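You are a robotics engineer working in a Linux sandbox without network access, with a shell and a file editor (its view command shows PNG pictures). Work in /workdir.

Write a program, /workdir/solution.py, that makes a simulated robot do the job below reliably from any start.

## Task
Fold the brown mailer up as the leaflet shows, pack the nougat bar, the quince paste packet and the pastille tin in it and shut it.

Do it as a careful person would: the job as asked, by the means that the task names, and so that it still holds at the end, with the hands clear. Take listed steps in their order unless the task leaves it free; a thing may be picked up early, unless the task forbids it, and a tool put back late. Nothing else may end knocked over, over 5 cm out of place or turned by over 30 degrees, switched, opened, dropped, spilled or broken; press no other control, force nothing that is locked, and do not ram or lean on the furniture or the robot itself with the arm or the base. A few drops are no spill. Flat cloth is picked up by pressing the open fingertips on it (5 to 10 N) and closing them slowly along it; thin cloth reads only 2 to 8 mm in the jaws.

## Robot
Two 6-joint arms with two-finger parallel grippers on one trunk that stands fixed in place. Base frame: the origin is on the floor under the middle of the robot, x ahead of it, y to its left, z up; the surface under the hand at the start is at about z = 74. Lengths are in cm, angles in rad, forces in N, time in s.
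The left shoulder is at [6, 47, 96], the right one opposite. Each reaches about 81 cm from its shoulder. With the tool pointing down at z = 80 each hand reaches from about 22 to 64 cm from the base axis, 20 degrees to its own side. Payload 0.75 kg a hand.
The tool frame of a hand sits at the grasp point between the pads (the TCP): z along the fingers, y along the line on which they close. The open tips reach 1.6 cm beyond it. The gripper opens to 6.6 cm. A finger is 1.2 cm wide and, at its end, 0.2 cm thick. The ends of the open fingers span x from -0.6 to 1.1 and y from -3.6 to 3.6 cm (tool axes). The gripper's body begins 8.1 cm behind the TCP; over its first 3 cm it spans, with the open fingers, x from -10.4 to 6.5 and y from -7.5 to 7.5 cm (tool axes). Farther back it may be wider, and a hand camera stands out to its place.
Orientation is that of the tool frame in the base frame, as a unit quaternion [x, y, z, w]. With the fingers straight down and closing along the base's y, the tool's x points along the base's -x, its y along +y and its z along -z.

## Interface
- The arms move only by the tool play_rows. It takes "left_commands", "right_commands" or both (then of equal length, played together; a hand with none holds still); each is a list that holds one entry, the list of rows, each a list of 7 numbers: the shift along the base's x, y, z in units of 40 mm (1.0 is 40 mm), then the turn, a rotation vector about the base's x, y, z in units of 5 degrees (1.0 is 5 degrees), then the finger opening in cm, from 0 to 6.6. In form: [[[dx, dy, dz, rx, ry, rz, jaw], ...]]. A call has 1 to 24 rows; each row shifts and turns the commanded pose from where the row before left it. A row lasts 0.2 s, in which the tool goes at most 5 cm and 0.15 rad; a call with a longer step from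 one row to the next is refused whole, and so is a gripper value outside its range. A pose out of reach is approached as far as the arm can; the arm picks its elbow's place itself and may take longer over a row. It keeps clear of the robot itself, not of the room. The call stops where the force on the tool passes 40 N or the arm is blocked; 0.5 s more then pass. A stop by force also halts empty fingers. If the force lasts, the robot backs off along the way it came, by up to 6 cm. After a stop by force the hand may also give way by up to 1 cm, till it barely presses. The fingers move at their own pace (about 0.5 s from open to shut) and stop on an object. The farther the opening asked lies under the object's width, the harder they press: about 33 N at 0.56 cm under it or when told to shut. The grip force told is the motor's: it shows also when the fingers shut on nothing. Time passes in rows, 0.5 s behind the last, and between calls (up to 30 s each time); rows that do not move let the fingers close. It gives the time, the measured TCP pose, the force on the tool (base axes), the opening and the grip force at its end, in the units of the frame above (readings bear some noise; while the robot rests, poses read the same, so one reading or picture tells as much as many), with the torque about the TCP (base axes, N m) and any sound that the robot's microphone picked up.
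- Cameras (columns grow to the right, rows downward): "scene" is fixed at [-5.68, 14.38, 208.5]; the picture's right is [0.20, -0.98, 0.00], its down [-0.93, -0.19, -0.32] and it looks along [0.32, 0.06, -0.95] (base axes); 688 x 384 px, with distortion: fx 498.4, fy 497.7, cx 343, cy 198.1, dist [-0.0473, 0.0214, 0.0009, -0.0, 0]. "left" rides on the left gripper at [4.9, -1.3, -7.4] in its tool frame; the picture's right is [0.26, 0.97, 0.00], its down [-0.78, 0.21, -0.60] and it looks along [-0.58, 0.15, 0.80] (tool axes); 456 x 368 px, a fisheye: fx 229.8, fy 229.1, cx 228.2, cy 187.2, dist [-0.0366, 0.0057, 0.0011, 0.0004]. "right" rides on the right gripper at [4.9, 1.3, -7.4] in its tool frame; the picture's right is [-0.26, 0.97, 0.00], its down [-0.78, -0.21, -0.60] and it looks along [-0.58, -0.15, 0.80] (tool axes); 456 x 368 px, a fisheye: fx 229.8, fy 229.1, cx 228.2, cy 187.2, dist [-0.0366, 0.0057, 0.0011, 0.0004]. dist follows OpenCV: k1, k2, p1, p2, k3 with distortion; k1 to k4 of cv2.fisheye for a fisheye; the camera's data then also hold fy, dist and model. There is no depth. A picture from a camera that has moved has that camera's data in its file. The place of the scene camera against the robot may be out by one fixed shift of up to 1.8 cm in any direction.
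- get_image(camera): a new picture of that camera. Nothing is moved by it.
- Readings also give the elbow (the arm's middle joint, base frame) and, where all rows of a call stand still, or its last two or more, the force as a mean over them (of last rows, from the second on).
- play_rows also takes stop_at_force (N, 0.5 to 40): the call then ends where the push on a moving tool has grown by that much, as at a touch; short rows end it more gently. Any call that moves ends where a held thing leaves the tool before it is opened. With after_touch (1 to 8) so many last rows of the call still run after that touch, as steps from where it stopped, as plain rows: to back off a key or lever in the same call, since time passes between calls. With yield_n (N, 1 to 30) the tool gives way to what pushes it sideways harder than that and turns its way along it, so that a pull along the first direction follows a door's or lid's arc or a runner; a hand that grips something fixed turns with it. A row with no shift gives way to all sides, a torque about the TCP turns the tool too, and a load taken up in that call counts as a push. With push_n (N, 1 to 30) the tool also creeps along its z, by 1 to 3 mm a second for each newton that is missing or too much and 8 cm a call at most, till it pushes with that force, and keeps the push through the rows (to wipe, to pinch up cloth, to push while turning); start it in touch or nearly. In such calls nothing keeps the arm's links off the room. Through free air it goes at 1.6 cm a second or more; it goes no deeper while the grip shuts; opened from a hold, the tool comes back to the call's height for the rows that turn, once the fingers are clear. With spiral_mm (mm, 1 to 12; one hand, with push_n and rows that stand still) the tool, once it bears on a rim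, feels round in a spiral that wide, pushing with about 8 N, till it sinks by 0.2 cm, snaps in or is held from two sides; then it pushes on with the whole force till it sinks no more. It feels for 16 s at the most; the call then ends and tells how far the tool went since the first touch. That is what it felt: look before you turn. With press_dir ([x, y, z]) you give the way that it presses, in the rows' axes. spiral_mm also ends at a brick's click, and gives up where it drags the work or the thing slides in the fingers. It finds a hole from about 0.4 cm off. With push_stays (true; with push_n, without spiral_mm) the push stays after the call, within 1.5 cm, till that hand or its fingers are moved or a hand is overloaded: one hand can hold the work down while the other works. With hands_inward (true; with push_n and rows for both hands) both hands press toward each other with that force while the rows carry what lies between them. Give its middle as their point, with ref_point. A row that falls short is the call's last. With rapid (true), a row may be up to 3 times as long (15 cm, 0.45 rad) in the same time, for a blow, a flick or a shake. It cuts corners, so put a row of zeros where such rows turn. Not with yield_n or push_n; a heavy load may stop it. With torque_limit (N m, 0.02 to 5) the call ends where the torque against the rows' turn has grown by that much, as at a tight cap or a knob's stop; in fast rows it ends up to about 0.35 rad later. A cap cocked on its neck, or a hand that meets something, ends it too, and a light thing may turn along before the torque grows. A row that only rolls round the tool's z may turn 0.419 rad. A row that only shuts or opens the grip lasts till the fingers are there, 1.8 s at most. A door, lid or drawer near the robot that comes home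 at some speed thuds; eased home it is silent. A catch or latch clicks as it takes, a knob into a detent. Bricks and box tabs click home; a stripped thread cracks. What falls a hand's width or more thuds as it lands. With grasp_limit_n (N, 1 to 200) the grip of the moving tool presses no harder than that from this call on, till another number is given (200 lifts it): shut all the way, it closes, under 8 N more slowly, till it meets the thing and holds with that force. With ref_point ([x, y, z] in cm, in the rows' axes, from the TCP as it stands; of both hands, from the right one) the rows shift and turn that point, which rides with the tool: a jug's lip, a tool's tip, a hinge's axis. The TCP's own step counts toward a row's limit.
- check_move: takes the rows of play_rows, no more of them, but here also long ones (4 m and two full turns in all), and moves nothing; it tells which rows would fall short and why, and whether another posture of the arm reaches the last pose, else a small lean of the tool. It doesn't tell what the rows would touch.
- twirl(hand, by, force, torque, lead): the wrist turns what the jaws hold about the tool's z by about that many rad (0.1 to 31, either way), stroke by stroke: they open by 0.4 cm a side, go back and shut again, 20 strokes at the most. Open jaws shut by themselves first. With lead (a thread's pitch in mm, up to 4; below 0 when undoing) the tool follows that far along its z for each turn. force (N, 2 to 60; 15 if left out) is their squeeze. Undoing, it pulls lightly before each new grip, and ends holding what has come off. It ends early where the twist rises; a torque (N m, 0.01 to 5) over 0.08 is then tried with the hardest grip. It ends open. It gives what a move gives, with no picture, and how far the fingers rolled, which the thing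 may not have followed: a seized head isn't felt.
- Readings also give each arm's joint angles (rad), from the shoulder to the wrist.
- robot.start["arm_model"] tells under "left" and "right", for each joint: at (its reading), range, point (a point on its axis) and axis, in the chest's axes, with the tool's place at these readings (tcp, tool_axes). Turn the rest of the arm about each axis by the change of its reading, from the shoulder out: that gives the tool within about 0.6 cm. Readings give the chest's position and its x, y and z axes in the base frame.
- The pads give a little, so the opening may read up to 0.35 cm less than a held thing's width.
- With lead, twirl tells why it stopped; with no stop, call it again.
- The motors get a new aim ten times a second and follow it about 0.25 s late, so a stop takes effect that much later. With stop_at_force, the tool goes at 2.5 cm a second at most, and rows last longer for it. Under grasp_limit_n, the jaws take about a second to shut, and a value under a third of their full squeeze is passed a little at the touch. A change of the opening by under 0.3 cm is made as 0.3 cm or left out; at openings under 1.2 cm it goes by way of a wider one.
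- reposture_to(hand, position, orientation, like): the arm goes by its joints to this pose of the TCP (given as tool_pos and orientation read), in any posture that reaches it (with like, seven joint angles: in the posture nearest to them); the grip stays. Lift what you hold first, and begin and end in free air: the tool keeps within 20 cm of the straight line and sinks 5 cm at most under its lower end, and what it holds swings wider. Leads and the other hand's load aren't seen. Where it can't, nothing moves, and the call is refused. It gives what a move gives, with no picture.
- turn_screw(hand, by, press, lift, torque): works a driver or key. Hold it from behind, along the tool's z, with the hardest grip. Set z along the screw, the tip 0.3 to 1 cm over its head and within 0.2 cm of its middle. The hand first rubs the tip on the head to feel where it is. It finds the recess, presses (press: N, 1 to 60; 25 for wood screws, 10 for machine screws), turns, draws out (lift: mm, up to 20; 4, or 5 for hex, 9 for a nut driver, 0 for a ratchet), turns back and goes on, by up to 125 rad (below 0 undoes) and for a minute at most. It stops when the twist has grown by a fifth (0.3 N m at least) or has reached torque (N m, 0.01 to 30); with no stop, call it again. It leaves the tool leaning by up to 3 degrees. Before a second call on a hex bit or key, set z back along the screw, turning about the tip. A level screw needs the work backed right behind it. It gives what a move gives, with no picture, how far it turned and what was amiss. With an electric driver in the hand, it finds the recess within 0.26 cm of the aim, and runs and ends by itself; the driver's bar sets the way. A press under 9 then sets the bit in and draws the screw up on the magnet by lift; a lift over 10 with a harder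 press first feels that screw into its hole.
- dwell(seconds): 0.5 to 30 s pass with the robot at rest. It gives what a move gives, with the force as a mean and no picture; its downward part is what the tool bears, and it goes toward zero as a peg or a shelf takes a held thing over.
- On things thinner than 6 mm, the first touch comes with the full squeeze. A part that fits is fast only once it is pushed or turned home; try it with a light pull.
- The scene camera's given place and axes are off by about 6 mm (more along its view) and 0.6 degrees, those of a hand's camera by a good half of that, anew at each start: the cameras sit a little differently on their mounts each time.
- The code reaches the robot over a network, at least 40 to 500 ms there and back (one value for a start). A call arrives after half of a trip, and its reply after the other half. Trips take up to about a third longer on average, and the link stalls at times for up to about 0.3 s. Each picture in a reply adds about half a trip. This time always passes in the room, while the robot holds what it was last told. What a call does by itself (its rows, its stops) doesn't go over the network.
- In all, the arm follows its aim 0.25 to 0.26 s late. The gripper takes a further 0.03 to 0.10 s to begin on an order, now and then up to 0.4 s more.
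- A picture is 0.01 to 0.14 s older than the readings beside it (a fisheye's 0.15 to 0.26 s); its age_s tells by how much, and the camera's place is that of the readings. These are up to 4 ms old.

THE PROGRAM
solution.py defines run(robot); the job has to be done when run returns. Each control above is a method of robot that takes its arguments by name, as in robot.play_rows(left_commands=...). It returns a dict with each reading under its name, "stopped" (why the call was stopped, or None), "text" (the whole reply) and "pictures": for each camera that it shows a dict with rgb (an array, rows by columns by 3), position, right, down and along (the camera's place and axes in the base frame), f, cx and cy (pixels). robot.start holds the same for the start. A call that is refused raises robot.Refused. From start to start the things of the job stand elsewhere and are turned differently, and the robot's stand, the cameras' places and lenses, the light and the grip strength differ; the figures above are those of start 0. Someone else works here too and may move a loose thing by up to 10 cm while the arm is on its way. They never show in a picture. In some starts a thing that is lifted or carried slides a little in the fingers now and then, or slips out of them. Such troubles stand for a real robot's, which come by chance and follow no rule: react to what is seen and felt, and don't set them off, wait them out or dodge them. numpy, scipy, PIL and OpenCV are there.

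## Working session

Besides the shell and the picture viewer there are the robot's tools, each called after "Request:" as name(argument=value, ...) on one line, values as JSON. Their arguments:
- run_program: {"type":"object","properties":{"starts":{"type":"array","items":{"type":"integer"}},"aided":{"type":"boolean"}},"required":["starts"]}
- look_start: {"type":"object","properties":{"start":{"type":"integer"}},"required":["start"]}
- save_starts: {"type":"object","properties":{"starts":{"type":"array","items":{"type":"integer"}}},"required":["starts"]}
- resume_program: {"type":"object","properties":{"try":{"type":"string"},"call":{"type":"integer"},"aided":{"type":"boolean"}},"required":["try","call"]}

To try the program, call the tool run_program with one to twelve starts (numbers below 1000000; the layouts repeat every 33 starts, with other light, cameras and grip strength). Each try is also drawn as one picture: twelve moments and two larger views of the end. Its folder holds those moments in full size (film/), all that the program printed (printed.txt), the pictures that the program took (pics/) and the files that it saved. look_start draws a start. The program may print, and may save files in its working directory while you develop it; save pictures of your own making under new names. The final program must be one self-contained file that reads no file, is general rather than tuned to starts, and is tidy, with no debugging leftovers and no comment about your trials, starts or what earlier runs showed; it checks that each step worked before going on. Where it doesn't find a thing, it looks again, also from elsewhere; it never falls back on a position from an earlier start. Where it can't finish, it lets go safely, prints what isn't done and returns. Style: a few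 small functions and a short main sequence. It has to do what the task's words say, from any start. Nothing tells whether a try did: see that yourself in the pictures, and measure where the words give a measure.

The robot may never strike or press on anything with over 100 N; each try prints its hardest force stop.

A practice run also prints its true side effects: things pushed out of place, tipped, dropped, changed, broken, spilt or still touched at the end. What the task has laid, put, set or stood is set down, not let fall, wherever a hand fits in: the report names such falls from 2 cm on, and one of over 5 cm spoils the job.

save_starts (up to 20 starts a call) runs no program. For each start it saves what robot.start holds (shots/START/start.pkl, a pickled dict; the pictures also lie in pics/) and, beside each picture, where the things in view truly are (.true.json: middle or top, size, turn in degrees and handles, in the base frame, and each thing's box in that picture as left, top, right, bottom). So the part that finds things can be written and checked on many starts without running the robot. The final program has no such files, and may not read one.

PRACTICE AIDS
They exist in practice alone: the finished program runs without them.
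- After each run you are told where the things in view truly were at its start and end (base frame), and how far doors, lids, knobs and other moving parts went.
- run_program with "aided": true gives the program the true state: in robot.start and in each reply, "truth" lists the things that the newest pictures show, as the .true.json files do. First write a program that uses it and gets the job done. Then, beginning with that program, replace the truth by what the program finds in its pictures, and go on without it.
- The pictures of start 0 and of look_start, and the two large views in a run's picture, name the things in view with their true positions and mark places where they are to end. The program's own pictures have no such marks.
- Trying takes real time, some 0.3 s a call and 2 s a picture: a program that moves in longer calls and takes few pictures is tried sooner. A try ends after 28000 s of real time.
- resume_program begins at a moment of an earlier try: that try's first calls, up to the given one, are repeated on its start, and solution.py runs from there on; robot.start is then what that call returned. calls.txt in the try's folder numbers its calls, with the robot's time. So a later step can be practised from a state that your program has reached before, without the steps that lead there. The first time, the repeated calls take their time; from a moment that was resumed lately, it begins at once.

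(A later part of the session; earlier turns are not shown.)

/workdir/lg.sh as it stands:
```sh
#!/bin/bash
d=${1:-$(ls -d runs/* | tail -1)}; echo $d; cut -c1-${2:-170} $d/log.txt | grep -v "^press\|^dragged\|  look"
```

Request:
run_program(starts=[6,26,39,59,72,92,105,125], aided=true)

```text
start 6: the program ran to its end; ended at 103 s after 82 calls; force stops 0; side effects: treat box is still touched; picture: runs/022_start6/film.png
truly, at the start (base frame, cm): brown mailer middle [34.0, 12.4, 74.1], turned -94.0 degrees; nougat bar middle [26.1, 46.5, 74.8], turned 12.0 degrees; brown mailer inside top [34.4, 12.4, 74.3], turned -94.0 degrees; quince paste packet middle [24.4, -17.4, 74.8], turned -137.0 degrees; pastille tin middle [40.6, 44.3, 74.8], turned 46.0 degrees; brown mailer right outer wall middle [33.2, -0.1, 74.1], turned to -0.0 degrees (shut 90.0, open 0.0); brown mailer right front ear middle [24.5, 1.5, 74.1], turned to -0.0 degrees (shut 90.0, open 0.0); brown mailer right wall top middle [33.0, -3.7, 74.1], turned to 0.0 degrees (shut 90.0, open 0.0); brown mailer right inner wall middle [32.7, -7.2, 74.1], turned to 0.0 degrees (shut 90.0, open 0.0); brown mailer front wall middle [25.1, 13.0, 74.1], turned to 0.0 degrees (shut 90.0, open 0.0); brown mailer right back ear middle [42.0, 0.4, 74.1], turned to 0.0 degrees (shut 90.0, open 0.0); brown mailer back wall middle [42.9, 11.9, 74.1], turned to -0.0 degrees (shut 90.0, open 0.0); brown mailer left inner wall middle [35.3, 32.1, 74.1], turned to 0.0 degrees (shut 90.0, open 0.0); brown mailer right lid wing middle [51.0, 0.7, 74.1], turned to 0.0 degrees (shut 90.0, open 0.0); brown mailer left front ear middle [26.0, 24.5, 74.1], turned to -0.0 degrees (shut 90.0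, open 0.0); brown mailer left outer wall middle [34.8, 25.0, 74.1], turned to -0.0 degrees (shut 90.0, open 0.0)
truly, at the end (base frame, cm): brown mailer middle [41.9, 2.7, 74.1], turned -80.0 degrees; nougat bar middle [26.1, 46.5, 74.8], turned 12.0 degrees; brown mailer inside top [42.3, 2.7, 74.3], turned -80.0 degrees; quince paste packet middle [24.4, -17.4, 74.8], turned -137.0 degrees; pastille tin middle [40.6, 44.3, 74.8], turned 46.0 degrees; brown mailer front wall middle [33.2, 1.2, 74.2], turned to 1.0 degrees (shut 90.0, open 0.0); brown mailer right front ear middle [35.2, -10.2, 74.2], turned to 0.0 degrees (shut 90.0, open 0.0); brown mailer back wall middle [50.7, 4.2, 74.2], turned to 0.0 degrees (shut 90.0, open 0.0); brown mailer left outer wall middle [39.8, 15.1, 74.2], turned to 0.1 degrees (shut 90.0, open 0.0); brown mailer left back ear middle [48.6, 15.5, 74.2], turned to 0.1 degrees (shut 90.0, open 0.0); brown mailer right outer wall middle [44.0, -9.8, 74.2], turned to 0.1 degrees (shut 90.0, open 0.0); brown mailer right back ear middle [52.5, -7.2, 74.2], turned to 0.1 degrees (shut 90.0, open 0.0); brown mailer left front ear middle [31.3, 12.5, 74.2], turned to 0.0 degrees (shut 90.0, open 0.0); brown mailer left wall top middle [39.2, 18.6, 74.2], turned to 0.2 degrees (shut 90.0, open 0.0); brown mailer right wall top middle [44.6, -13.3, 74.2], turned to 0.1 degrees (shut 90.0, open 0.0); brown mailer lid middle [59.3, 5.6, 74.2], turned to -0.0 degrees (shut 90.0, open 0.0)
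truly, parts that move: brown mailer right outer wall turns from 90 (shut) to 0 (open) degrees: -0 at the start, -0 to 0.1 on the way, 0.1 at the end; brown mailer right front ear turns from 90 (shut) to 0 (open) degrees: -0 at the start, -0 to -0 on the way, 0 at the end; brown mailer right wall top turns from 90 (shut) to 0 (open) degrees: 0 at the start, 0 to 0.1 on the way, 0.1 at the end; brown mailer right inner wall turns from 90 (shut) to 0 (open) degrees: 0 at the start, 0 to 0 on the way, -0 at the end; brown mailer front wall turns from 90 (shut) to 0 (open) degrees: 0 at the start, 0 to 14.6 on the way, 1 at the end; brown mailer right back ear turns from 90 (shut) to 0 (open) degrees: 0 at the start, 0 to 0.1 on the way, 0.1 at the end; brown mailer back wall turns from 90 (shut) to 0 (open) degrees: -0 at the start, -0 to -0 on the way, 0 at the end; brown mailer left inner wall turns from 90 (shut) to 0 (open) degrees: 0 at the start, 0 to 0 on the way, 0 at the end

start 26: the program ran to its end; ended at 257 s after 156 calls; force stops 0; side effects: none; picture: runs/022_start26/film.png
truly, at the start (base frame, cm): brown mailer middle [35.4, 8.8, 74.1], turned -106.0 degrees; nougat bar middle [24.3, 36.8, 74.8], turned -24.0 degrees; brown mailer inside top [35.8, 8.7, 74.3], turned -106.0 degrees; quince paste packet middle [24.2, -23.4, 74.8], turned -14.0 degrees; pastille tin middle [45.0, 44.9, 74.8], turned -174.0 degrees; brown mailer right outer wall middle [31.8, -3.3, 74.1], turned to -0.0 degrees (shut 90.0, open 0.0); brown mailer right back ear middle [40.6, -4.7, 74.1], turned to 0.0 degrees (shut 90.0, open 0.0); brown mailer right wall top middle [30.8, -6.7, 74.1], turned to 0.0 degrees (shut 90.0, open 0.0); brown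 mailer right inner wall middle [29.8, -10.1, 74.1], turned to 0.0 degrees (shut 90.0, open 0.0); brown mailer left inner wall middle [41.0, 27.7, 74.1], turned to 0.0 degrees (shut 90.0, open 0.0); brown mailer right front ear middle [23.7, 0.2, 74.1], turned to -0.0 degrees (shut 90.0, open 0.0); brown mailer back wall middle [43.9, 6.3, 74.1], turned to -0.0 degrees (shut 90.0, open 0.0); brown mailer right lid wing middle [49.3, -6.4, 74.1], turned to 0.0 degrees (shut 90.0, open 0.0); brown mailer left wall top middle [40.0, 24.3, 74.1], turned to 0.0 degrees (shut 90.0, open 0.0); brown mailer left front ear middle [30.2, 22.3, 74.1], turned to -0.0 degrees (shut 90.0, open 0.0); brown mailer left outer wall middle [38.9, 20.9, 74.1], turned to -0.0 degrees (shut 90.0, open 0.0)
truly, at the end (base frame, cm): brown mailer middle [34.7, 2.6, 74.1], turned -99.0 degrees; nougat bar middle [24.3, 36.8, 74.8], turned -24.0 degrees; brown mailer inside top [35.1, 2.6, 74.3], turned -99.0 degrees; quince paste packet middle [24.2, -23.4, 74.8], turned -14.0 degrees; pastille tin middle [45.0, 44.9, 74.8], turned -174.0 degrees; brown mailer front wall middle [28.4, 3.6, 77.3], turned to 76.1 degrees (shut 90.0, open 0.0); brown mailer right lid wing middle [44.4, -9.5, 84.6], turned to 21.0 degrees (shut 90.0, open 0.0); brown mailer back wall middle [41.5, 1.6, 77.2], turned to 69.0 degrees (shut 90.0, open 0.0); brown mailer right back ear middle [39.6, -9.8, 77.1], turned to 0.1 degrees (shut 90.0, open 0.0); brown mailer lid middle [46.6, 0.8, 84.0], turned to -26.1 degrees (shut 90.0, open 0.0); brown mailer right front ear middle [26.6, -7.7, 77.2], turned to 0.0 degrees (shut 90.0, open 0.0); brown mailer left front ear middle [30.2, 15.0, 77.2], turned to 0.0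 degrees (shut 90.0, open 0.0); brown mailer left back ear middle [43.2, 12.9, 77.1], turned to 0.1 degrees (shut 90.0, open 0.0); brown mailer right outer wall middle [32.8, -9.8, 74.2], turned to 0.0 degrees (shut 90.0, open 0.0); brown mailer left outer wall middle [36.7, 15.1, 74.2], turned to 0.1 degrees (shut 90.0, open 0.0); brown mailer right wall top middle [32.2, -13.3, 74.2], turned to 0.1 degrees (shut 90.0, open 0.0)
truly, parts that move: brown mailer right outer wall turns from 90 (shut) to 0 (open) degrees: -0 at the start, -0 to 0.1 on the way, 0 at the end; brown mailer right back ear turns from 90 (shut) to 0 (open) degrees: 0 at the start, 0 to 0.1 on the way, 0.1 at the end; brown mailer right wall top turns from 90 (shut) to 0 (open) degrees: 0 at the start, 0 to 0.1 on the way, 0.1 at the end; brown mailer right inner wall turns from 90 (shut) to 0 (open) degrees: 0 at the start, 0 to 0 on the way, -0 at the end; brown mailer left inner wall turns from 90 (shut) to 0 (open) degrees: 0 at the start, 0 to 0 on the way, 0 at the end; brown mailer right front ear turns from 90 (shut) to 0 (open) degrees: -0 at the start, -0 to -0 on the way, 0 at the end; brown mailer back wall turns from 90 (shut) to 0 (open) degrees: -0 at the start, -0 to 130.7 on the way, 69 at the end; brown mailer right lid wing turns from 90 (shut) to 0 (open) degrees: 0 at the start, 0 to 39.3 on the way, 21 at the end

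start 39: the program ran to its end; ended at 134 s after 87 calls; force stops 1, the hardest at 40 N; side effects: treat box is still touched; picture: runs/022_start39/film.png
truly, at the start (base frame, cm): brown mailer middle [34.0, 12.4, 74.1], turned -94.0 degrees; nougat bar middle [26.1, 46.5, 74.8], turned 12.0 degrees; brown mailer inside top [34.4, 12.4, 74.3], turned -94.0 degrees; quince paste packet middle [24.4, -17.4, 74.8], turned -137.0 degrees; pastille tin middle [40.6, 44.3, 74.8], turned 46.0 degrees; brown mailer right front ear middle [24.5, 1.5, 74.1], turned to -0.0 degrees (shut 90.0, open 0.0); brown mailer right outer wall middle [33.2, -0.1, 74.1], turned to -0.0 degrees (shut 90.0, open 0.0); brown mailer right wall top middle [33.0, -3.7, 74.1], turned to 0.0 degrees (shut 90.0, open 0.0); brown mailer front wall middle [25.1, 13.0, 74.1], turned to 0.0 degrees (shut 90.0, open 0.0); brown mailer right inner wall middle [32.7, -7.2, 74.1], turned to 0.0 degrees (shut 90.0, open 0.0); brown mailer right back ear middle [42.0, 0.4, 74.1], turned to 0.0 degrees (shut 90.0, open 0.0); brown mailer back wall middle [42.9, 11.9, 74.1], turned to -0.0 degrees (shut 90.0, open 0.0); brown mailer left inner wall middle [35.3, 32.1, 74.1], turned to 0.0 degrees (shut 90.0, open 0.0); brown mailer left wall top middle [35.0, 28.6, 74.1], turned to 0.0 degrees (shut 90.0, open 0.0); brown mailer left front ear middle [26.0, 24.5, 74.1], turned to -0.0 degrees (shut 90.0, open 0.0); brown mailer left outer wall middle [34.8, 25.0, 74.1], turned to -0.0 degrees (shut 90.0, open 0.0)
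truly, at the end (base frame, cm): brown mailer middle [47.3, 3.8, 74.2], turned -76.0 degrees; nougat bar middle [26.1, 46.5, 74.8], turned 12.0 degrees; brown mailer inside top [47.7, 3.9, 74.3], turned -76.0 degrees; quince paste packet middle [24.4, -17.4, 74.8], turned -137.0 degrees; pastille tin middle [40.6, 44.3, 74.8], turned 46.0 degrees; brown mailer front wall middle [38.7, 1.7, 74.2], turned to -0.0 degrees (shut 90.0, open 0.0); brown mailer right front ear middle [41.6, -9.4, 74.2], turned to 0.0 degrees (shut 90.0, open 0.0); brown mailer left front ear middle [36.0, 12.9, 74.2], turned to 0.1 degrees (shut 90.0, open 0.0); brown mailer left outer wall middle [44.3, 16.1, 74.2], turned to -0.0 degrees (shut 90.0, open 0.0); brown mailer back wall middle [56.0, 6.0, 74.2], turned to -0.0 degrees (shut 90.0, open 0.0); brown mailer right outer wall middle [50.3, -8.4, 74.2], turned to -0.0 degrees (shut 90.0, open 0.0); brown mailer left wall top middle [43.4, 19.5, 74.2], turned to 0.1 degrees (shut 90.0, open 0.0); brown mailer right wall top middle [51.2, -11.9, 74.2], turned to 0.1 degrees (shut 90.0, open 0.0); brown mailer left back ear middle [53.0, 17.1, 74.2], turned to 0.1 degrees (shut 90.0, open 0.0); brown mailer right back ear middle [58.6, -5.2, 74.2], turned to 0.1 degrees (shut 90.0, open 0.0); brown mailer right inner wall middle [52.1, -15.3, 74.2], turned to -0.0 degrees (shut 90.0, open 0.0)
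truly, parts that move: brown mailer right front ear turns from 90 (shut) to 0 (open) degrees: -0 at the start, -0 to -0 on the way, 0 at the end; brown mailer right outer wall turns from 90 (shut) to 0 (open) degrees: -0 at the start, -0 to 0.1 on the way, -0 at the end; brown mailer right wall top turns from 90 (shut) to 0 (open) degrees: 0 at the start, 0 to 0.2 on the way, 0.1 at the end; brown mailer front wall turns from 90 (shut) to 0 (open) degrees: 0 at the start, 0 to 1.8 on the way, -0 at the end; brown mailer right inner wall turns from 90 (shut) to 0 (open) degrees: 0 at the start, 0 to 0 on the way, -0 at the end; brown mailer right back ear turns from 90 (shut) to 0 (open) degrees: 0 at the start, 0 to 0.1 on the way, 0.1 at the end; brown mailer back wall turns from 90 (shut) to 0 (open) degrees: -0 at the start, -0 to -0 on the way, -0 at the end; brown mailer left inner wall turns from 90 (shut) to 0 (open) degrees: 0 at the start, 0 to 0 on the way, -0 at the end

start 59: the program ran to its end; ended at 104 s after 90 calls; force stops 0; side effects: treat box is still touched; picture: runs/022_start59/film.png
truly, at the start (base frame, cm): brown mailer middle [35.4, 8.8, 74.1], turned -106.0 degrees; nougat bar middle [24.3, 36.8, 74.8], turned -24.0 degrees; brown mailer inside top [35.8, 8.7, 74.3], turned -106.0 degrees; quince paste packet middle [24.2, -23.4, 74.8], turned -14.0 degrees; pastille tin middle [45.0, 44.9, 74.8], turned -174.0 degrees; brown mailer right outer wall middle [31.8, -3.3, 74.1], turned to -0.0 degrees (shut 90.0, open 0.0); brown mailer right front ear middle [23.7, 0.2, 74.1], turned to -0.0 degrees (shut 90.0, open 0.0); brown mailer right wall top middle [30.8, -6.7, 74.1], turned to 0.0 degrees (shut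 90.0, open 0.0); brown mailer right inner wall middle [29.8, -10.1, 74.1], turned to 0.0 degrees (shut 90.0, open 0.0); brown mailer right back ear middle [40.6, -4.7, 74.1], turned to 0.0 degrees (shut 90.0, open 0.0); brown mailer front wall middle [26.9, 11.3, 74.1], turned to 0.0 degrees (shut 90.0, open 0.0); brown mailer back wall middle [43.9, 6.3, 74.1], turned to -0.0 degrees (shut 90.0, open 0.0); brown mailer left front ear middle [30.2, 22.3, 74.1], turned to -0.0 degrees (shut 90.0, open 0.0); brown mailer left inner wall middle [41.0, 27.7, 74.1], turned to 0.0 degrees (shut 90.0, open 0.0); brown mailer left wall top middle [40.0, 24.3, 74.1], turned to 0.0 degrees (shut 90.0, open 0.0); brown mailer right lid wing middle [49.3, -6.4, 74.1], turned to 0.0 degrees (shut 90.0, open 0.0)
truly, at the end (base frame, cm): brown mailer middle [43.1, 2.4, 74.1], turned -84.0 degrees; nougat bar middle [24.3, 36.8, 74.8], turned -24.0 degrees; brown mailer inside top [43.5, 2.4, 74.3], turned -84.0 degrees; quince paste packet middle [24.2, -23.4, 74.8], turned -14.0 degrees; pastille tin middle [45.0, 44.9, 74.8], turned -174.0 degrees; brown mailer front wall middle [34.3, 1.5, 74.2], turned to 0.0 degrees (shut 90.0, open 0.0); brown mailer right front ear middle [35.5, -10.0, 74.2], turned to 0.0 degrees (shut 90.0, open 0.0); brown mailer back wall middle [52.0, 3.3, 74.2], turned to 0.0 degrees (shut 90.0, open 0.0); brown mailer left outer wall middle [41.9, 14.9, 74.2], turned to 0.1 degrees (shut 90.0, open 0.0); brown mailer right outer wall middle [44.4, -10.2, 74.2], turned to 0.1 degrees (shut 90.0, open 0.0); brown mailer left back ear middle [50.7, 14.7, 74.2], turned to 0.1 degrees (shut 90.0, open 0.0); brown mailer right back ear middle [53.0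, -8.2, 74.2], turned to 0.1 degrees (shut 90.0, open 0.0); brown mailer left front ear middle [33.2, 12.9, 74.2], turned to 0.1 degrees (shut 90.0, open 0.0); brown mailer left wall top middle [41.5, 18.5, 74.2], turned to 0.1 degrees (shut 90.0, open 0.0); brown mailer right wall top middle [44.7, -13.7, 74.2], turned to 0.1 degrees (shut 90.0, open 0.0); brown mailer lid middle [60.7, 4.1, 74.2], turned to -0.0 degrees (shut 90.0, open 0.0)
truly, parts that move: brown mailer right outer wall turns from 90 (shut) to 0 (open) degrees: -0 at the start, -0 to 0.1 on the way, 0.1 at the end; brown mailer right front ear turns from 90 (shut) to 0 (open) degrees: -0 at the start, -0 to -0 on the way, 0 at the end; brown mailer right wall top turns from 90 (shut) to 0 (open) degrees: 0 at the start, 0 to 0.2 on the way, 0.1 at the end; brown mailer right inner wall turns from 90 (shut) to 0 (open) degrees: 0 at the start, 0 to 0 on the way, -0 at the end; brown mailer right back ear turns from 90 (shut) to 0 (open) degrees: 0 at the start, 0 to 0.1 on the way, 0.1 at the end; brown mailer front wall turns from 90 (shut) to 0 (open) degrees: 0 at the start, 0 to 6.7 on the way, 0 at the end; brown mailer back wall turns from 90 (shut) to 0 (open) degrees: -0 at the start, -0 to -0 on the way, 0 at the end; brown mailer left front ear turns from 90 (shut) to 0 (open) degrees: -0 at the start, -0 to 0.1 on the way, 0.1 at the end

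start 72: the program ran to its end; ended at 148 s after 87 calls; force stops 1, the hardest at 40 N; side effects: treat box is still touched; picture: runs/022_start72/film.png
truly, at the start (base frame, cm): brown mailer middle [34.0, 12.4, 74.1], turned -94.0 degrees; nougat bar middle [26.1, 46.5, 74.8], turned 12.0 degrees; brown mailer inside top [34.4, 12.4, 74.3], turned -94.0 degrees; quince paste packet middle [24.4, -17.4, 74.8], turned -137.0 degrees; pastille tin middle [40.6, 44.3, 74.8], turned 46.0 degrees; brown mailer right front ear middle [24.5, 1.5, 74.1], turned to -0.0 degrees (shut 90.0, open 0.0); brown mailer right outer wall middle [33.2, -0.1, 74.1], turned to -0.0 degrees (shut 90.0, open 0.0); brown mailer right wall top middle [33.0, -3.7, 74.1], turned to 0.0 degrees (shut 90.0, open 0.0); brown mailer front wall middle [25.1, 13.0, 74.1], turned to 0.0 degrees (shut 90.0, open 0.0); brown mailer right inner wall middle [32.7, -7.2, 74.1], turned to 0.0 degrees (shut 90.0, open 0.0); brown mailer right back ear middle [42.0, 0.4, 74.1], turned to 0.0 degrees (shut 90.0, open 0.0); brown mailer back wall middle [42.9, 11.9, 74.1], turned to -0.0 degrees (shut 90.0, open 0.0); brown mailer left inner wall middle [35.3, 32.1, 74.1], turned to 0.0 degrees (shut 90.0, open 0.0); brown mailer left front ear middle [26.0, 24.5, 74.1], turned to -0.0 degrees (shut 90.0, open 0.0); brown mailer left outer wall middle [34.8, 25.0, 74.1], turned to -0.0 degrees (shut 90.0, open 0.0); brown mailer left wall top middle [35.0, 28.6, 74.1], turned to 0.0 degrees (shut 90.0, open 0.0)
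truly, at the end (base frame, cm): brown mailer middle [44.8, 2.8, 74.1], turned -75.0 degrees; nougat bar middle [26.1, 46.5, 74.8], turned 12.0 degrees; brown mailer inside top [45.2, 2.9, 74.3], turned -75.0 degrees; quince paste packet middle [24.4, -17.4, 74.8], turned -137.0 degrees; pastille tin middle [40.6, 44.3, 74.8], turned 46.0 degrees; brown mailer front wall middle [36.2, 0.6, 74.2], turned to 0.4 degrees (shut 90.0, open 0.0); brown mailer right front ear middle [39.2, -10.5, 74.2], turned to 0.0 degrees (shut 90.0, open 0.0); brown mailer back wall middle [53.4, 5.0, 74.2], turned to 0.0 degrees (shut 90.0, open 0.0); brown mailer left outer wall middle [41.6, 15.0, 74.1], turned to -0.0 degrees (shut 90.0, open 0.0); brown mailer right outer wall middle [47.9, -9.4, 74.1], turned to -0.0 degrees (shut 90.0, open 0.0); brown mailer left front ear middle [33.4, 11.7, 74.2], turned to 0.1 degrees (shut 90.0, open 0.0); brown mailer left back ear middle [50.4, 16.1, 74.2], turned to 0.1 degrees (shut 90.0, open 0.0); brown mailer right back ear middle [56.2, -6.1, 74.2], turned to 0.1 degrees (shut 90.0, open 0.0); brown mailer left wall top middle [40.7, 18.5, 74.2], turned to 0.1 degrees (shut 90.0, open 0.0); brown mailer right wall top middle [48.8, -12.9, 74.2], turned to 0.1 degrees (shut 90.0, open 0.0); brown mailer lid middle [61.9, 7.2, 74.2], turned to -0.0 degrees (shut 90.0, open 0.0)
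truly, parts that move: brown mailer right front ear turns from 90 (shut) to 0 (open) degrees: -0 at the start, -0 to -0 on the way, 0 at the end; brown mailer right outer wall turns from 90 (shut) to 0 (open) degrees: -0 at the start, -0 to 0.1 on the way, -0 at the end; brown mailer right wall top turns from 90 (shut) to 0 (open) degrees: 0 at the start, 0 to 0.2 on the way, 0.1 at the end; brown mailer front wall turns from 90 (shut) to 0 (open) degrees: 0 at the start, 0 to 0.8 on the way, 0.4 at the end; brown mailer right inner wall turns from 90 (shut) to 0 (open) degrees: 0 at the start, 0 to 0 on the way, -0 at the end; brown mailer right back ear turns from 90 (shut) to 0 (open) degrees: 0 at the start, 0 to 0.1 on the way, 0.1 at the end; brown mailer back wall turns from 90 (shut) to 0 (open) degrees: -0 at the start, -0 to -0 on the way, 0 at the end; brown mailer left inner wall turns from 90 (shut) to 0 (open) degrees: 0 at the start, 0 to 0 on the way, -0 at the end

start 92: the program ran to its end; ended at 121 s after 89 calls; force stops 0; side effects: treat box is still touched; picture: runs/022_start92/film.png
truly, at the start (base frame, cm): brown mailer middle [35.4, 8.8, 74.1], turned -106.0 degrees; nougat bar middle [24.3, 36.8, 74.8], turned -24.0 degrees; brown mailer inside top [35.8, 8.7, 74.3], turned -106.0 degrees; quince paste packet middle [24.2, -23.4, 74.8], turned -14.0 degrees; pastille tin middle [45.0, 44.9, 74.8], turned -174.0 degrees; brown mailer right outer wall middle [31.8, -3.3, 74.1], turned to -0.0 degrees (shut 90.0, open 0.0); brown mailer right wall top middle [30.8, -6.7, 74.1], turned to 0.0 degrees (shut 90.0, open 0.0); brown mailer right front ear middle [23.7, 0.2, 74.1], turned to -0.0 degrees (shut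 90.0, open 0.0); brown mailer right inner wall middle [29.8, -10.1, 74.1], turned to 0.0 degrees (shut 90.0, open 0.0); brown mailer left inner wall middle [41.0, 27.7, 74.1], turned to 0.0 degrees (shut 90.0, open 0.0); brown mailer right back ear middle [40.6, -4.7, 74.1], turned to 0.0 degrees (shut 90.0, open 0.0); brown mailer left wall top middle [40.0, 24.3, 74.1], turned to 0.0 degrees (shut 90.0, open 0.0); brown mailer left front ear middle [30.2, 22.3, 74.1], turned to -0.0 degrees (shut 90.0, open 0.0); brown mailer front wall middle [26.9, 11.3, 74.1], turned to 0.0 degrees (shut 90.0, open 0.0); brown mailer left outer wall middle [38.9, 20.9, 74.1], turned to -0.0 degrees (shut 90.0, open 0.0); brown mailer back wall middle [43.9, 6.3, 74.1], turned to -0.0 degrees (shut 90.0, open 0.0)
truly, at the end (base frame, cm): brown mailer middle [43.0, 2.7, 74.1], turned -83.0 degrees; nougat bar middle [24.3, 36.8, 74.8], turned -24.0 degrees; brown mailer inside top [43.4, 2.7, 74.3], turned -83.0 degrees; quince paste packet middle [24.2, -23.4, 74.8], turned -14.0 degrees; pastille tin middle [45.0, 44.9, 74.8], turned -174.0 degrees; brown mailer front wall middle [34.2, 1.7, 74.2], turned to 0.3 degrees (shut 90.0, open 0.0); brown mailer right front ear middle [35.6, -9.8, 74.2], turned to 0.0 degrees (shut 90.0, open 0.0); brown mailer back wall middle [51.9, 3.7, 74.2], turned to 0.0 degrees (shut 90.0, open 0.0); brown mailer left outer wall middle [41.5, 15.2, 74.2], turned to 0.2 degrees (shut 90.0, open 0.0); brown mailer right outer wall middle [44.5, -9.8, 74.2], turned to 0.1 degrees (shut 90.0, open 0.0); brown mailer left back ear middle [50.4, 15.1, 74.2], turned to 0.1 degrees (shut 90.0, open 0.0); brown mailer left front ear middle [33.0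, 13.1, 74.2], turned to 0.1 degrees (shut 90.0, open 0.0); brown mailer right back ear middle [53.0, -7.7, 74.2], turned to 0.1 degrees (shut 90.0, open 0.0); brown mailer left wall top middle [41.1, 18.8, 74.2], turned to 0.2 degrees (shut 90.0, open 0.0); brown mailer right wall top middle [44.9, -13.4, 74.2], turned to 0.1 degrees (shut 90.0, open 0.0); brown mailer lid middle [60.5, 4.7, 74.2], turned to -0.0 degrees (shut 90.0, open 0.0)
truly, parts that move: brown mailer right outer wall turns from 90 (shut) to 0 (open) degrees: -0 at the start, -0 to 0.1 on the way, 0.1 at the end; brown mailer right wall top turns from 90 (shut) to 0 (open) degrees: 0 at the start, 0 to 0.2 on the way, 0.1 at the end; brown mailer right front ear turns from 90 (shut) to 0 (open) degrees: -0 at the start, -0 to -0 on the way, 0 at the end; brown mailer right inner wall turns from 90 (shut) to 0 (open) degrees: 0 at the start, 0 to 0 on the way, -0 at the end; brown mailer left inner wall turns from 90 (shut) to 0 (open) degrees: 0 at the start, 0 to 0 on the way, -0 at the end; brown mailer right back ear turns from 90 (shut) to 0 (open) degrees: 0 at the start, 0 to 0.1 on the way, 0.1 at the end; brown mailer left wall top turns from 90 (shut) to 0 (open) degrees: 0 at the start, 0 to 0.2 on the way, 0.2 at the end; brown mailer left front ear turns from 90 (shut) to 0 (open) degrees: -0 at the start, -0 to 0.1 on the way, 0.1 at the end

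start 105: the program ran to its end; ended at 332 s after 194 calls; force stops 0; side effects: none; picture: runs/022_start105/film.png
truly, at the start (base frame, cm): brown mailer middle [34.0, 12.4, 74.1], turned -94.0 degrees; nougat bar middle [26.1, 46.5, 74.8], turned 12.0 degrees; brown mailer inside top [34.4, 12.4, 74.3], turned -94.0 degrees; quince paste packet middle [24.4, -17.4, 74.8], turned -137.0 degrees; pastille tin middle [40.6, 44.3, 74.8], turned 46.0 degrees; brown mailer right outer wall middle [33.2, -0.1, 74.1], turned to -0.0 degrees (shut 90.0, open 0.0); brown mailer right front ear middle [24.5, 1.5, 74.1], turned to -0.0 degrees (shut 90.0, open 0.0); brown mailer right wall top middle [33.0, -3.7, 74.1], turned to 0.0 degrees (shut 90.0, open 0.0); brown mailer right inner wall middle [32.7, -7.2, 74.1], turned to 0.0 degrees (shut 90.0, open 0.0); brown mailer right back ear middle [42.0, 0.4, 74.1], turned to 0.0 degrees (shut 90.0, open 0.0); brown mailer front wall middle [25.1, 13.0, 74.1], turned to 0.0 degrees (shut 90.0, open 0.0); brown mailer back wall middle [42.9, 11.9, 74.1], turned to -0.0 degrees (shut 90.0, open 0.0); brown mailer right lid wing middle [51.0, 0.7, 74.1], turned to 0.0 degrees (shut 90.0, open 0.0); brown mailer left front ear middle [26.0, 24.5, 74.1], turned to -0.0 degrees (shut 90.0, open 0.0); brown mailer lid middle [51.6, 11.3, 74.1], turned to -0.0 degrees (shut 90.0, open 0.0); brown mailer left outer wall middle [34.8, 25.0, 74.1], turned to -0.0 degrees (shut 90.0, open 0.0)
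truly, at the end (base frame, cm): brown mailer middle [34.5, 2.5, 74.1], turned -97.0 degrees; nougat bar middle [26.1, 46.5, 74.8], turned 12.0 degrees; brown mailer inside top [34.9, 2.4, 74.3], turned -97.0 degrees; quince paste packet middle [22.4, -17.5, 74.8], turned -129.0 degrees; pastille tin middle [40.6, 44.3, 74.8], turned 46.0 degrees; brown mailer front wall middle [27.7, 3.4, 77.1], turned to 66.9 degrees (shut 90.0, open 0.0); brown mailer right lid wing middle [45.1, -9.5, 84.3], turned to 17.5 degrees (shut 90.0, open 0.0); brown mailer back wall middle [41.5, 1.6, 77.1], turned to 65.4 degrees (shut 90.0, open 0.0); brown mailer right back ear middle [39.9, -9.8, 77.0], turned to 0.1 degrees (shut 90.0, open 0.0); brown mailer lid middle [46.9, 0.9, 83.7], turned to -23.6 degrees (shut 90.0, open 0.0); brown mailer left front ear middle [29.2, 14.8, 77.0], turned to 0.0 degrees (shut 90.0, open 0.0); brown mailer right front ear middle [26.2, -8.0, 77.0], turned to -1.4 degrees (shut 90.0, open 0.0); brown mailer left back ear middle [42.9, 13.0, 77.0], turned to 0.1 degrees (shut 90.0, open 0.0); brown mailer left outer wall middle [36.2, 15.0, 74.2], turned to 0.1 degrees (shut 90.0, open 0.0); brown mailer right outer wall middle [32.9, -10.0, 74.2], turned to 0.0 degrees (shut 90.0, open 0.0); brown mailer left lid wing middle [48.3, 11.4, 83.7], turned to 0.1 degrees (shut 90.0, open 0.0)
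truly, parts that move: brown mailer right outer wall turns from 90 (shut) to 0 (open) degrees: -0 at the start, -0 to 0.2 on the way, 0 at the end; brown mailer right front ear turns from 90 (shut) to 0 (open) degrees: -0 at the start, -12.6 to 0.1 on the way, -1.4 at the end; brown mailer right wall top turns from 90 (shut) to 0 (open) degrees: 0 at the start, 0 to 0.3 on the way, 0.2 at the end; brown mailer right inner wall turns from 90 (shut) to 0 (open) degrees: 0 at the start, 0 to 0 on the way, -0 at the end; brown mailer right back ear turns from 90 (shut) to 0 (open) degrees: 0 at the start, 0 to 0.1 on the way, 0.1 at the end; brown mailer front wall turns from 90 (shut) to 0 (open) degrees: 0 at the start, 0 to 117 on the way, 66.9 at the end; brown mailer back wall turns from 90 (shut) to 0 (open) degrees: -0 at the start, -0 to 125.5 on the way, 65.4 at the end; brown mailer right lid wing turns from 90 (shut) to 0 (open) degrees: 0 at the start, 0 to 38.8 on the way, 17.5 at the end

start 125: the program ran to its end; ended at 305 s after 176 calls; force stops 1, the hardest at 40 N; side effects: none; picture: runs/022_start125/film.png
truly, at the start (base frame, cm): brown mailer middle [35.4, 8.8, 74.1], turned -106.0 degrees; nougat bar middle [24.3, 36.8, 74.8], turned -24.0 degrees; brown mailer inside top [35.8, 8.7, 74.3], turned -106.0 degrees; quince paste packet middle [24.2, -23.4, 74.8], turned -14.0 degrees; pastille tin middle [45.0, 44.9, 74.8], turned -174.0 degrees; brown mailer right outer wall middle [31.8, -3.3, 74.1], turned to -0.0 degrees (shut 90.0, open 0.0); brown mailer right wall top middle [30.8, -6.7, 74.1], turned to 0.0 degrees (shut 90.0, open 0.0); brown mailer right front ear middle [23.7, 0.2, 74.1], turned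 to -0.0 degrees (shut 90.0, open 0.0); brown mailer right inner wall middle [29.8, -10.1, 74.1], turned to 0.0 degrees (shut 90.0, open 0.0); brown mailer right back ear middle [40.6, -4.7, 74.1], turned to 0.0 degrees (shut 90.0, open 0.0); brown mailer front wall middle [26.9, 11.3, 74.1], turned to 0.0 degrees (shut 90.0, open 0.0); brown mailer left inner wall middle [41.0, 27.7, 74.1], turned to 0.0 degrees (shut 90.0, open 0.0); brown mailer back wall middle [43.9, 6.3, 74.1], turned to -0.0 degrees (shut 90.0, open 0.0); brown mailer left wall top middle [40.0, 24.3, 74.1], turned to 0.0 degrees (shut 90.0, open 0.0); brown mailer right lid wing middle [49.3, -6.4, 74.1], turned to 0.0 degrees (shut 90.0, open 0.0); brown mailer left outer wall middle [38.9, 20.9, 74.1], turned to -0.0 degrees (shut 90.0, open 0.0)
truly, at the end (base frame, cm): brown mailer middle [36.4, 0.9, 74.1], turned -96.0 degrees; nougat bar middle [24.3, 36.8, 74.8], turned -24.0 degrees; brown mailer inside top [36.8, 0.9, 74.3], turned -96.0 degrees; quince paste packet middle [24.2, -23.4, 74.8], turned -14.0 degrees; pastille tin middle [45.0, 44.9, 74.8], turned -174.0 degrees; brown mailer front wall middle [29.8, 1.6, 77.2], turned to 71.9 degrees (shut 90.0, open 0.0); brown mailer right lid wing middle [46.3, -10.6, 84.8], turned to 22.8 degrees (shut 90.0, open 0.0); brown mailer back wall middle [43.0, 0.2, 77.3], turned to 73.3 degrees (shut 90.0, open 0.0); brown mailer left front ear middle [31.0, 13.0, 77.1], turned to 0.0 degrees (shut 90.0, open 0.0); brown mailer right back ear middle [41.8, -11.2, 77.1], turned to -1.0 degrees (shut 90.0, open 0.0); brown mailer lid middle [47.9, -0.3, 84.1], turned to -31.2 degrees (shut 90.0, open 0.0); brown mailer left outer wall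 middle [37.7, 13.5, 74.2], turned to 0.0 degrees (shut 90.0, open 0.0); brown mailer left back ear middle [44.1, 11.7, 77.1], turned to -1.0 degrees (shut 90.0, open 0.0); brown mailer right front ear middle [28.7, -9.8, 77.1], turned to 0.0 degrees (shut 90.0, open 0.0); brown mailer right outer wall middle [35.1, -11.6, 74.2], turned to 0.0 degrees (shut 90.0, open 0.0); brown mailer right wall top middle [34.8, -15.2, 74.2], turned to 0.2 degrees (shut 90.0, open 0.0)
truly, parts that move: brown mailer right outer wall turns from 90 (shut) to 0 (open) degrees: -0 at the start, -0 to 0.2 on the way, 0 at the end; brown mailer right wall top turns from 90 (shut) to 0 (open) degrees: 0 at the start, 0 to 0.2 on the way, 0.2 at the end; brown mailer right front ear turns from 90 (shut) to 0 (open) degrees: -0 at the start, -0 to -0 on the way, 0 at the end; brown mailer right inner wall turns from 90 (shut) to 0 (open) degrees: 0 at the start, 0 to 0 on the way, 0 at the end; brown mailer right back ear turns from 90 (shut) to 0 (open) degrees: 0 at the start, -4.9 to 0.1 on the way, -1 at the end; brown mailer front wall turns from 90 (shut) to 0 (open) degrees: 0 at the start, 0 to 126.7 on the way, 71.9 at the end; brown mailer left inner wall turns from 90 (shut) to 0 (open) degrees: 0 at the start, 0 to 0 on the way, -0 at the end; brown mailer back wall turns from 90 (shut) to 0 (open) degrees: -0 at the start, -0 to 137.3 on the way, 73.3 at the end
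```

```bash
cd /workdir; for s in 6 39 59; do ./lg.sh runs/022_start$s 190; done
```

```text
runs/022_start6
== place call 0 t 0
calib 1162 [ 0.18  0.04  0.   -0.11] [ 1.59  0.22  0.09 -4.02 -1.78  3.07] [-0.65  0.28 -0.69  0.79  1.7  -0.51]
== front call 20 t 27.8
hold l [-0.9  2.8  0.3] e [-0.9  0.5  0. ] F [11. -9. 20.] box[-0.5  0.8 -0.5] 
down r [ 4.9 -9.3  0.6] e [-0.1  0.1  0. ] F [-7.  3. 13.] box[-0.1 -0.1 -0.3] 
in 3.23 r [  4.9 -10.2   0.3] e [-0.1 -0.8 -0.1] F [ 12. -14.  10.] box[-0.4 -0.1 -0.3] 
  steps 8 10 0.3/-0.03/2.5/0.8 2.0/-0.05/1.5/0.9 1.0/0.87/0.0/-0.1
off r [  4.6 -11.7   2. ] e [0. 0. 0.] F [-4.  2.  4.] box[-0.2 -0.1 -0.9] 
down r [ 5.  -9.3  0.6] e [-0.   0.1  0. ] F [-2.  1. 12.] box[-0.2 -0.1 -0.9] 
in 4.48 r [ 5.  -9.8  0.4] e [-0.  -0.4 -0. ] F [ 14. -15.   9.] box[-0.2 -0.1 -0.9] 
  steps 8 3 2.1/-0.10/4.5/0.4 3.7/-0.08/3.8/0.7 4.2/-0.12/3.7/0.7 6.2/-0.09/3.7/0.7 8.3/-0.08/3.7/0.7 10.5/-0.11/3.4/0.8 12.1/-0.12/3.4/0.8 14.6/-0.09/3.4/0.8
off r [  4.8 -10.3   2.2] e [0. 0. 0.] F [-3.  3.  4.] box[-0.1 -0.1 -0.2] 
down r [ 4.9 -9.3  0.6] e [-0.1  0.1  0. ] F [ 9. -7.  7.] box[-0.1 -0.1 -0.2] 
in 3.94 r [ 4.8 -9.9  0.4] e [-0.2 -0.5 -0.1] F [  8. -10.  10.] box[-0.4 -0.2 -0.2] 
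  steps 8 6 1.7/-0.10/2.9/0.8 1.9/-0.09/2.9/0.8 4.2/-0.09/2.6/0.9 6.3/-0.10/2.3/0.9 7.0/-0.11/2.1/1.0 10.1/-0.11/1.9/1.0 11.9/-0.11/1.6/1.1 13.8/-0.10/1.6/1.2
off r [  4.7 -10.9   2.1] e [0. 0. 0.] F [-3.  3.  4.] box[-0.1 -0.1 -0.9] 
down r [ 5.  -9.2  0.6] e [0.  0.2 0. ] F [ 7. -7.  9.] box[-0.1 -0.1 -0.9] 
in 3.47 r [  4.8 -10.1   0.4] e [-0.2 -0.7 -0.1] F [  8. -13.  21.] box[-0.3 -0.2  0.1] 
  steps 8 15 0.3/-0.06/2.5/1.0 0.8/-0.08/2.0/1.2 2.4/-0.11/1.4/1.3 1.0/0.96/0.0/0.2
off r [  5.  -11.1   2. ] e [0. 0. 0.] F [-2.  2.  4.] box[-0.1 -0.1 -0.9] 
FAILED scoop
time 101.8
runs/022_start39
== place call 0 t 0
calib 1079 [ 0.47  0.    0.   -0.1 ] [ 1.49  0.15 -0.08 -3.47 -1.9   2.94] [-0.88  0.57 -1.12  0.63  1.93 -0.88]
== front call 30 t 40.9
hold l [-0.8  2.7  0.5] e [-0.8  0.4  0. ] F [10. -9. 20.] box[-0.8  0.4 -0. ] 
down r [ 5.1 -9.3  0.5] e [0.1 0.1 0. ] F [13. -9.  9.] box[-0.1 -0.1  0.1] 
in 2.36 r [  4.7 -10.    0.2] e [-0.3 -0.7 -0.2] F [  7. -12.  12.] box[-1.  -0.3  0.1] 
lift (8, 13, 'j') 0.0 r [ 4.9 -8.   4.6] e [-0.1  0.2 -0.9] F [ 2. -3. -8.] box[-1.9 -0.3 -1.9] 
off r [  4.6 -12.    2. ] e [0. 0. 0.] F [-4.  2.  4.] box[-0.1 -0.1 -0.1] 
down r [ 5.1 -9.3  0.6] e [0.1 0.1 0. ] F [ 3. -2. 10.] box[-0.1 -0.1 -0.1] 
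in 4.68 r [ 5.  -9.7  0.4] e [-0. -0. -0.] F [ 20. -19.  17.] box[-0.3 -0.1 -0.1] 
lift (8, 9, 'f') 4.4 r [ 4.6 -0.8  6.4] e [-0.4 -0.   0.9] F [ 13. -13.   1.] box[-0.6 -0.2 -1.1] 
off r [  5.  -11.2   1.9] e [0. 0. 0.] F [-3.  2.  4.] box[-0.  -0.1 -0.8] 
down r [ 4.7 -9.4  0.9] e [-0.3  0.   0. ] F [-8.  5. -1.] box[-0.  -0.1 -0.8] 
in 2.79 r [  4.7 -10.1   0.6] e [-0.3 -0.6 -0.1] F [ 10. -11.  -0.] box[-0.7 -0.2 -0.8] F=2
lift (12, 10, 'j') 0.0 r [ 4.8 -8.2  4.8] e [-0.2  0.  -1.1] F [ 2. -2. -8.] box[-1.4 -0.3 -2.8] 
off r [  4.6 -11.8   2.1] e [0. 0. 0.] F [-3.  2.  4.] box[-0.1 -0.1 -0.8] 
down r [ 5.  -9.2  0.6] e [-0.   0.2  0. ] F [ 11. -10.  10.] box[-0.1 -0.1 -0.8] 
STOP stopped in row 4 (right hand): the force on the tool passed its limit at 40 N (the readings are from after the stop); the commanded pose is now the measured one
in 4.8 r [ 4.8 -9.6  0.4] e [0. 0. 0.] F [-4.  4.  6.] box[-0.3 -0.2 -0.8] 
lift (8, 13, 'f') 4.4 r [ 4.2 -0.2  5.2] e [-0.8  0.  -0.4] F [ 14. -15.   1.] box[-2.2 -0.8 -3.8] 
off r [  4.2 -13.    0.5] e [0. 0. 0.] F [-2.  1.  7.] box[-0.1 -0.2 -0.5] 
down r [ 4.9 -9.2  0.6] e [-0.1  0.1  0. ] F [ 13. -12.   9.] box[-0.1 -0.2 -0.5] 
in 2.48 r [ 4.7 -9.4  0.3] e [-0.3 -0.  -0.2] F [ 6. -8.  7.] box[-1.4 -0.8 -1.5] 
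lift (8, 9, 'j') 0.0 r [ 4.8 -8.   4.5] e [-0.2  0.2 -1.1] F [ 2. -3. -7.] box[-2.7 -1.  -2.5] 
off r [  4.6 -12.9   1.9] e [0. 0. 0.] F [-3.  3.  4.] box[ 0.  -0.2 -0.3] 
FAILED scoop
time 132.9
runs/022_start59
== place call 0 t 0
calib 1190 [ 0.01 -0.58  0.   -0.69] [ 0.42  0.12 -0.37  0.62 -0.45 -1.62] [-0.61 -0.45  0.73 -1.3   1.64  2.26]
== front call 31 t 37.4
hold l [-0.6  2.8  0.3] e [-0.6  0.5  0. ] F [ 9. -8. 20.] box[-0.7  0.5  0.3] 
down r [ 5.  -9.3  0.7] e [0.  0.1 0. ] F [ 0. -1. 10.] box[-0.1  0.   0.5] 
in 3.42 r [  5.  -10.    0.5] e [-0.  -0.6 -0.1] F [-3. -4. 13.] box[-0.4  0.   0.5] 
  steps 8 10 2.8/-0.02/2.4/0.7 4.7/-0.05/1.5/0.7 0.7/1.02/0.0/0.1
off r [  4.7 -11.4   2.3] e [0. 0. 0.] F [-1.  2.  3.] box[-0.1  0.  -0.3] 
down r [ 5.  -9.3  0.7] e [0. 0. 0.] F [-9.  6.  1.] box[-0.1  0.  -0.3] 
in 4.14 r [ 4.8 -9.8  0.5] e [-0.2 -0.4 -0. ] F [ 11. -10.  10.] box[-0.3  0.  -0.3] 
  steps 8 3 2.1/-0.05/3.5/0.6 2.3/-0.04/3.5/0.6 3.4/-0.05/3.2/0.7 4.3/-0.03/3.2/0.7 6.7/-0.01/3.2/0.7 0.1/1.56/2.1/0.1 0.1/1.78/0.8/0.1 0.1/2.06/0.0/0.1
off r [  4.9 -10.6   1.6] e [0. 0. 0.] F [-2.  2.  3.] box[-0.   0.1  0.3] 
down r [ 5.  -9.3  0.7] e [-0.  0.  0.] F [-13.   7.   8.] box[-0.   0.1  0.3] 
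in 3.07 r [  5.  -10.3   0.4] e [-0.  -1.  -0.1] F [ 6. -9.  9.] box[-0.2  0.1  0.3] 
  steps 8 6 1.6/0.00/2.4/1.0 2.3/0.00/2.2/1.1 3.1/-0.01/1.9/1.1 5.3/-0.02/1.9/1.1 0.0/1.71/0.0/0.3
off r [  5.3 -11.2   2.2] e [0. 0. 0.] F [-2.  2.  4.] box[-0.   0.2 -0.1] 
down r [ 4.9 -9.2  0.7] e [-0.1  0.2  0. ] F [-10.   8.   2.] box[-0.   0.2 -0.1] 
in 2.67 r [  4.8 -10.4   0.4] e [-0.2 -1.  -0.2] F [ 12. -15.  14.] box[-0.3  0.1 -0.1] 
  steps 8 15 0.2/0.01/1.9/1.3 0.0/0.11/0.9/1.3 0.0/0.68/0.0/0.2
off r [  4.6 -11.5   1.5] e [0. 0. 0.] F [-1.  1.  3.] box[-0.   0.  -0.1] 
FAILED scoop
time 103.3
```

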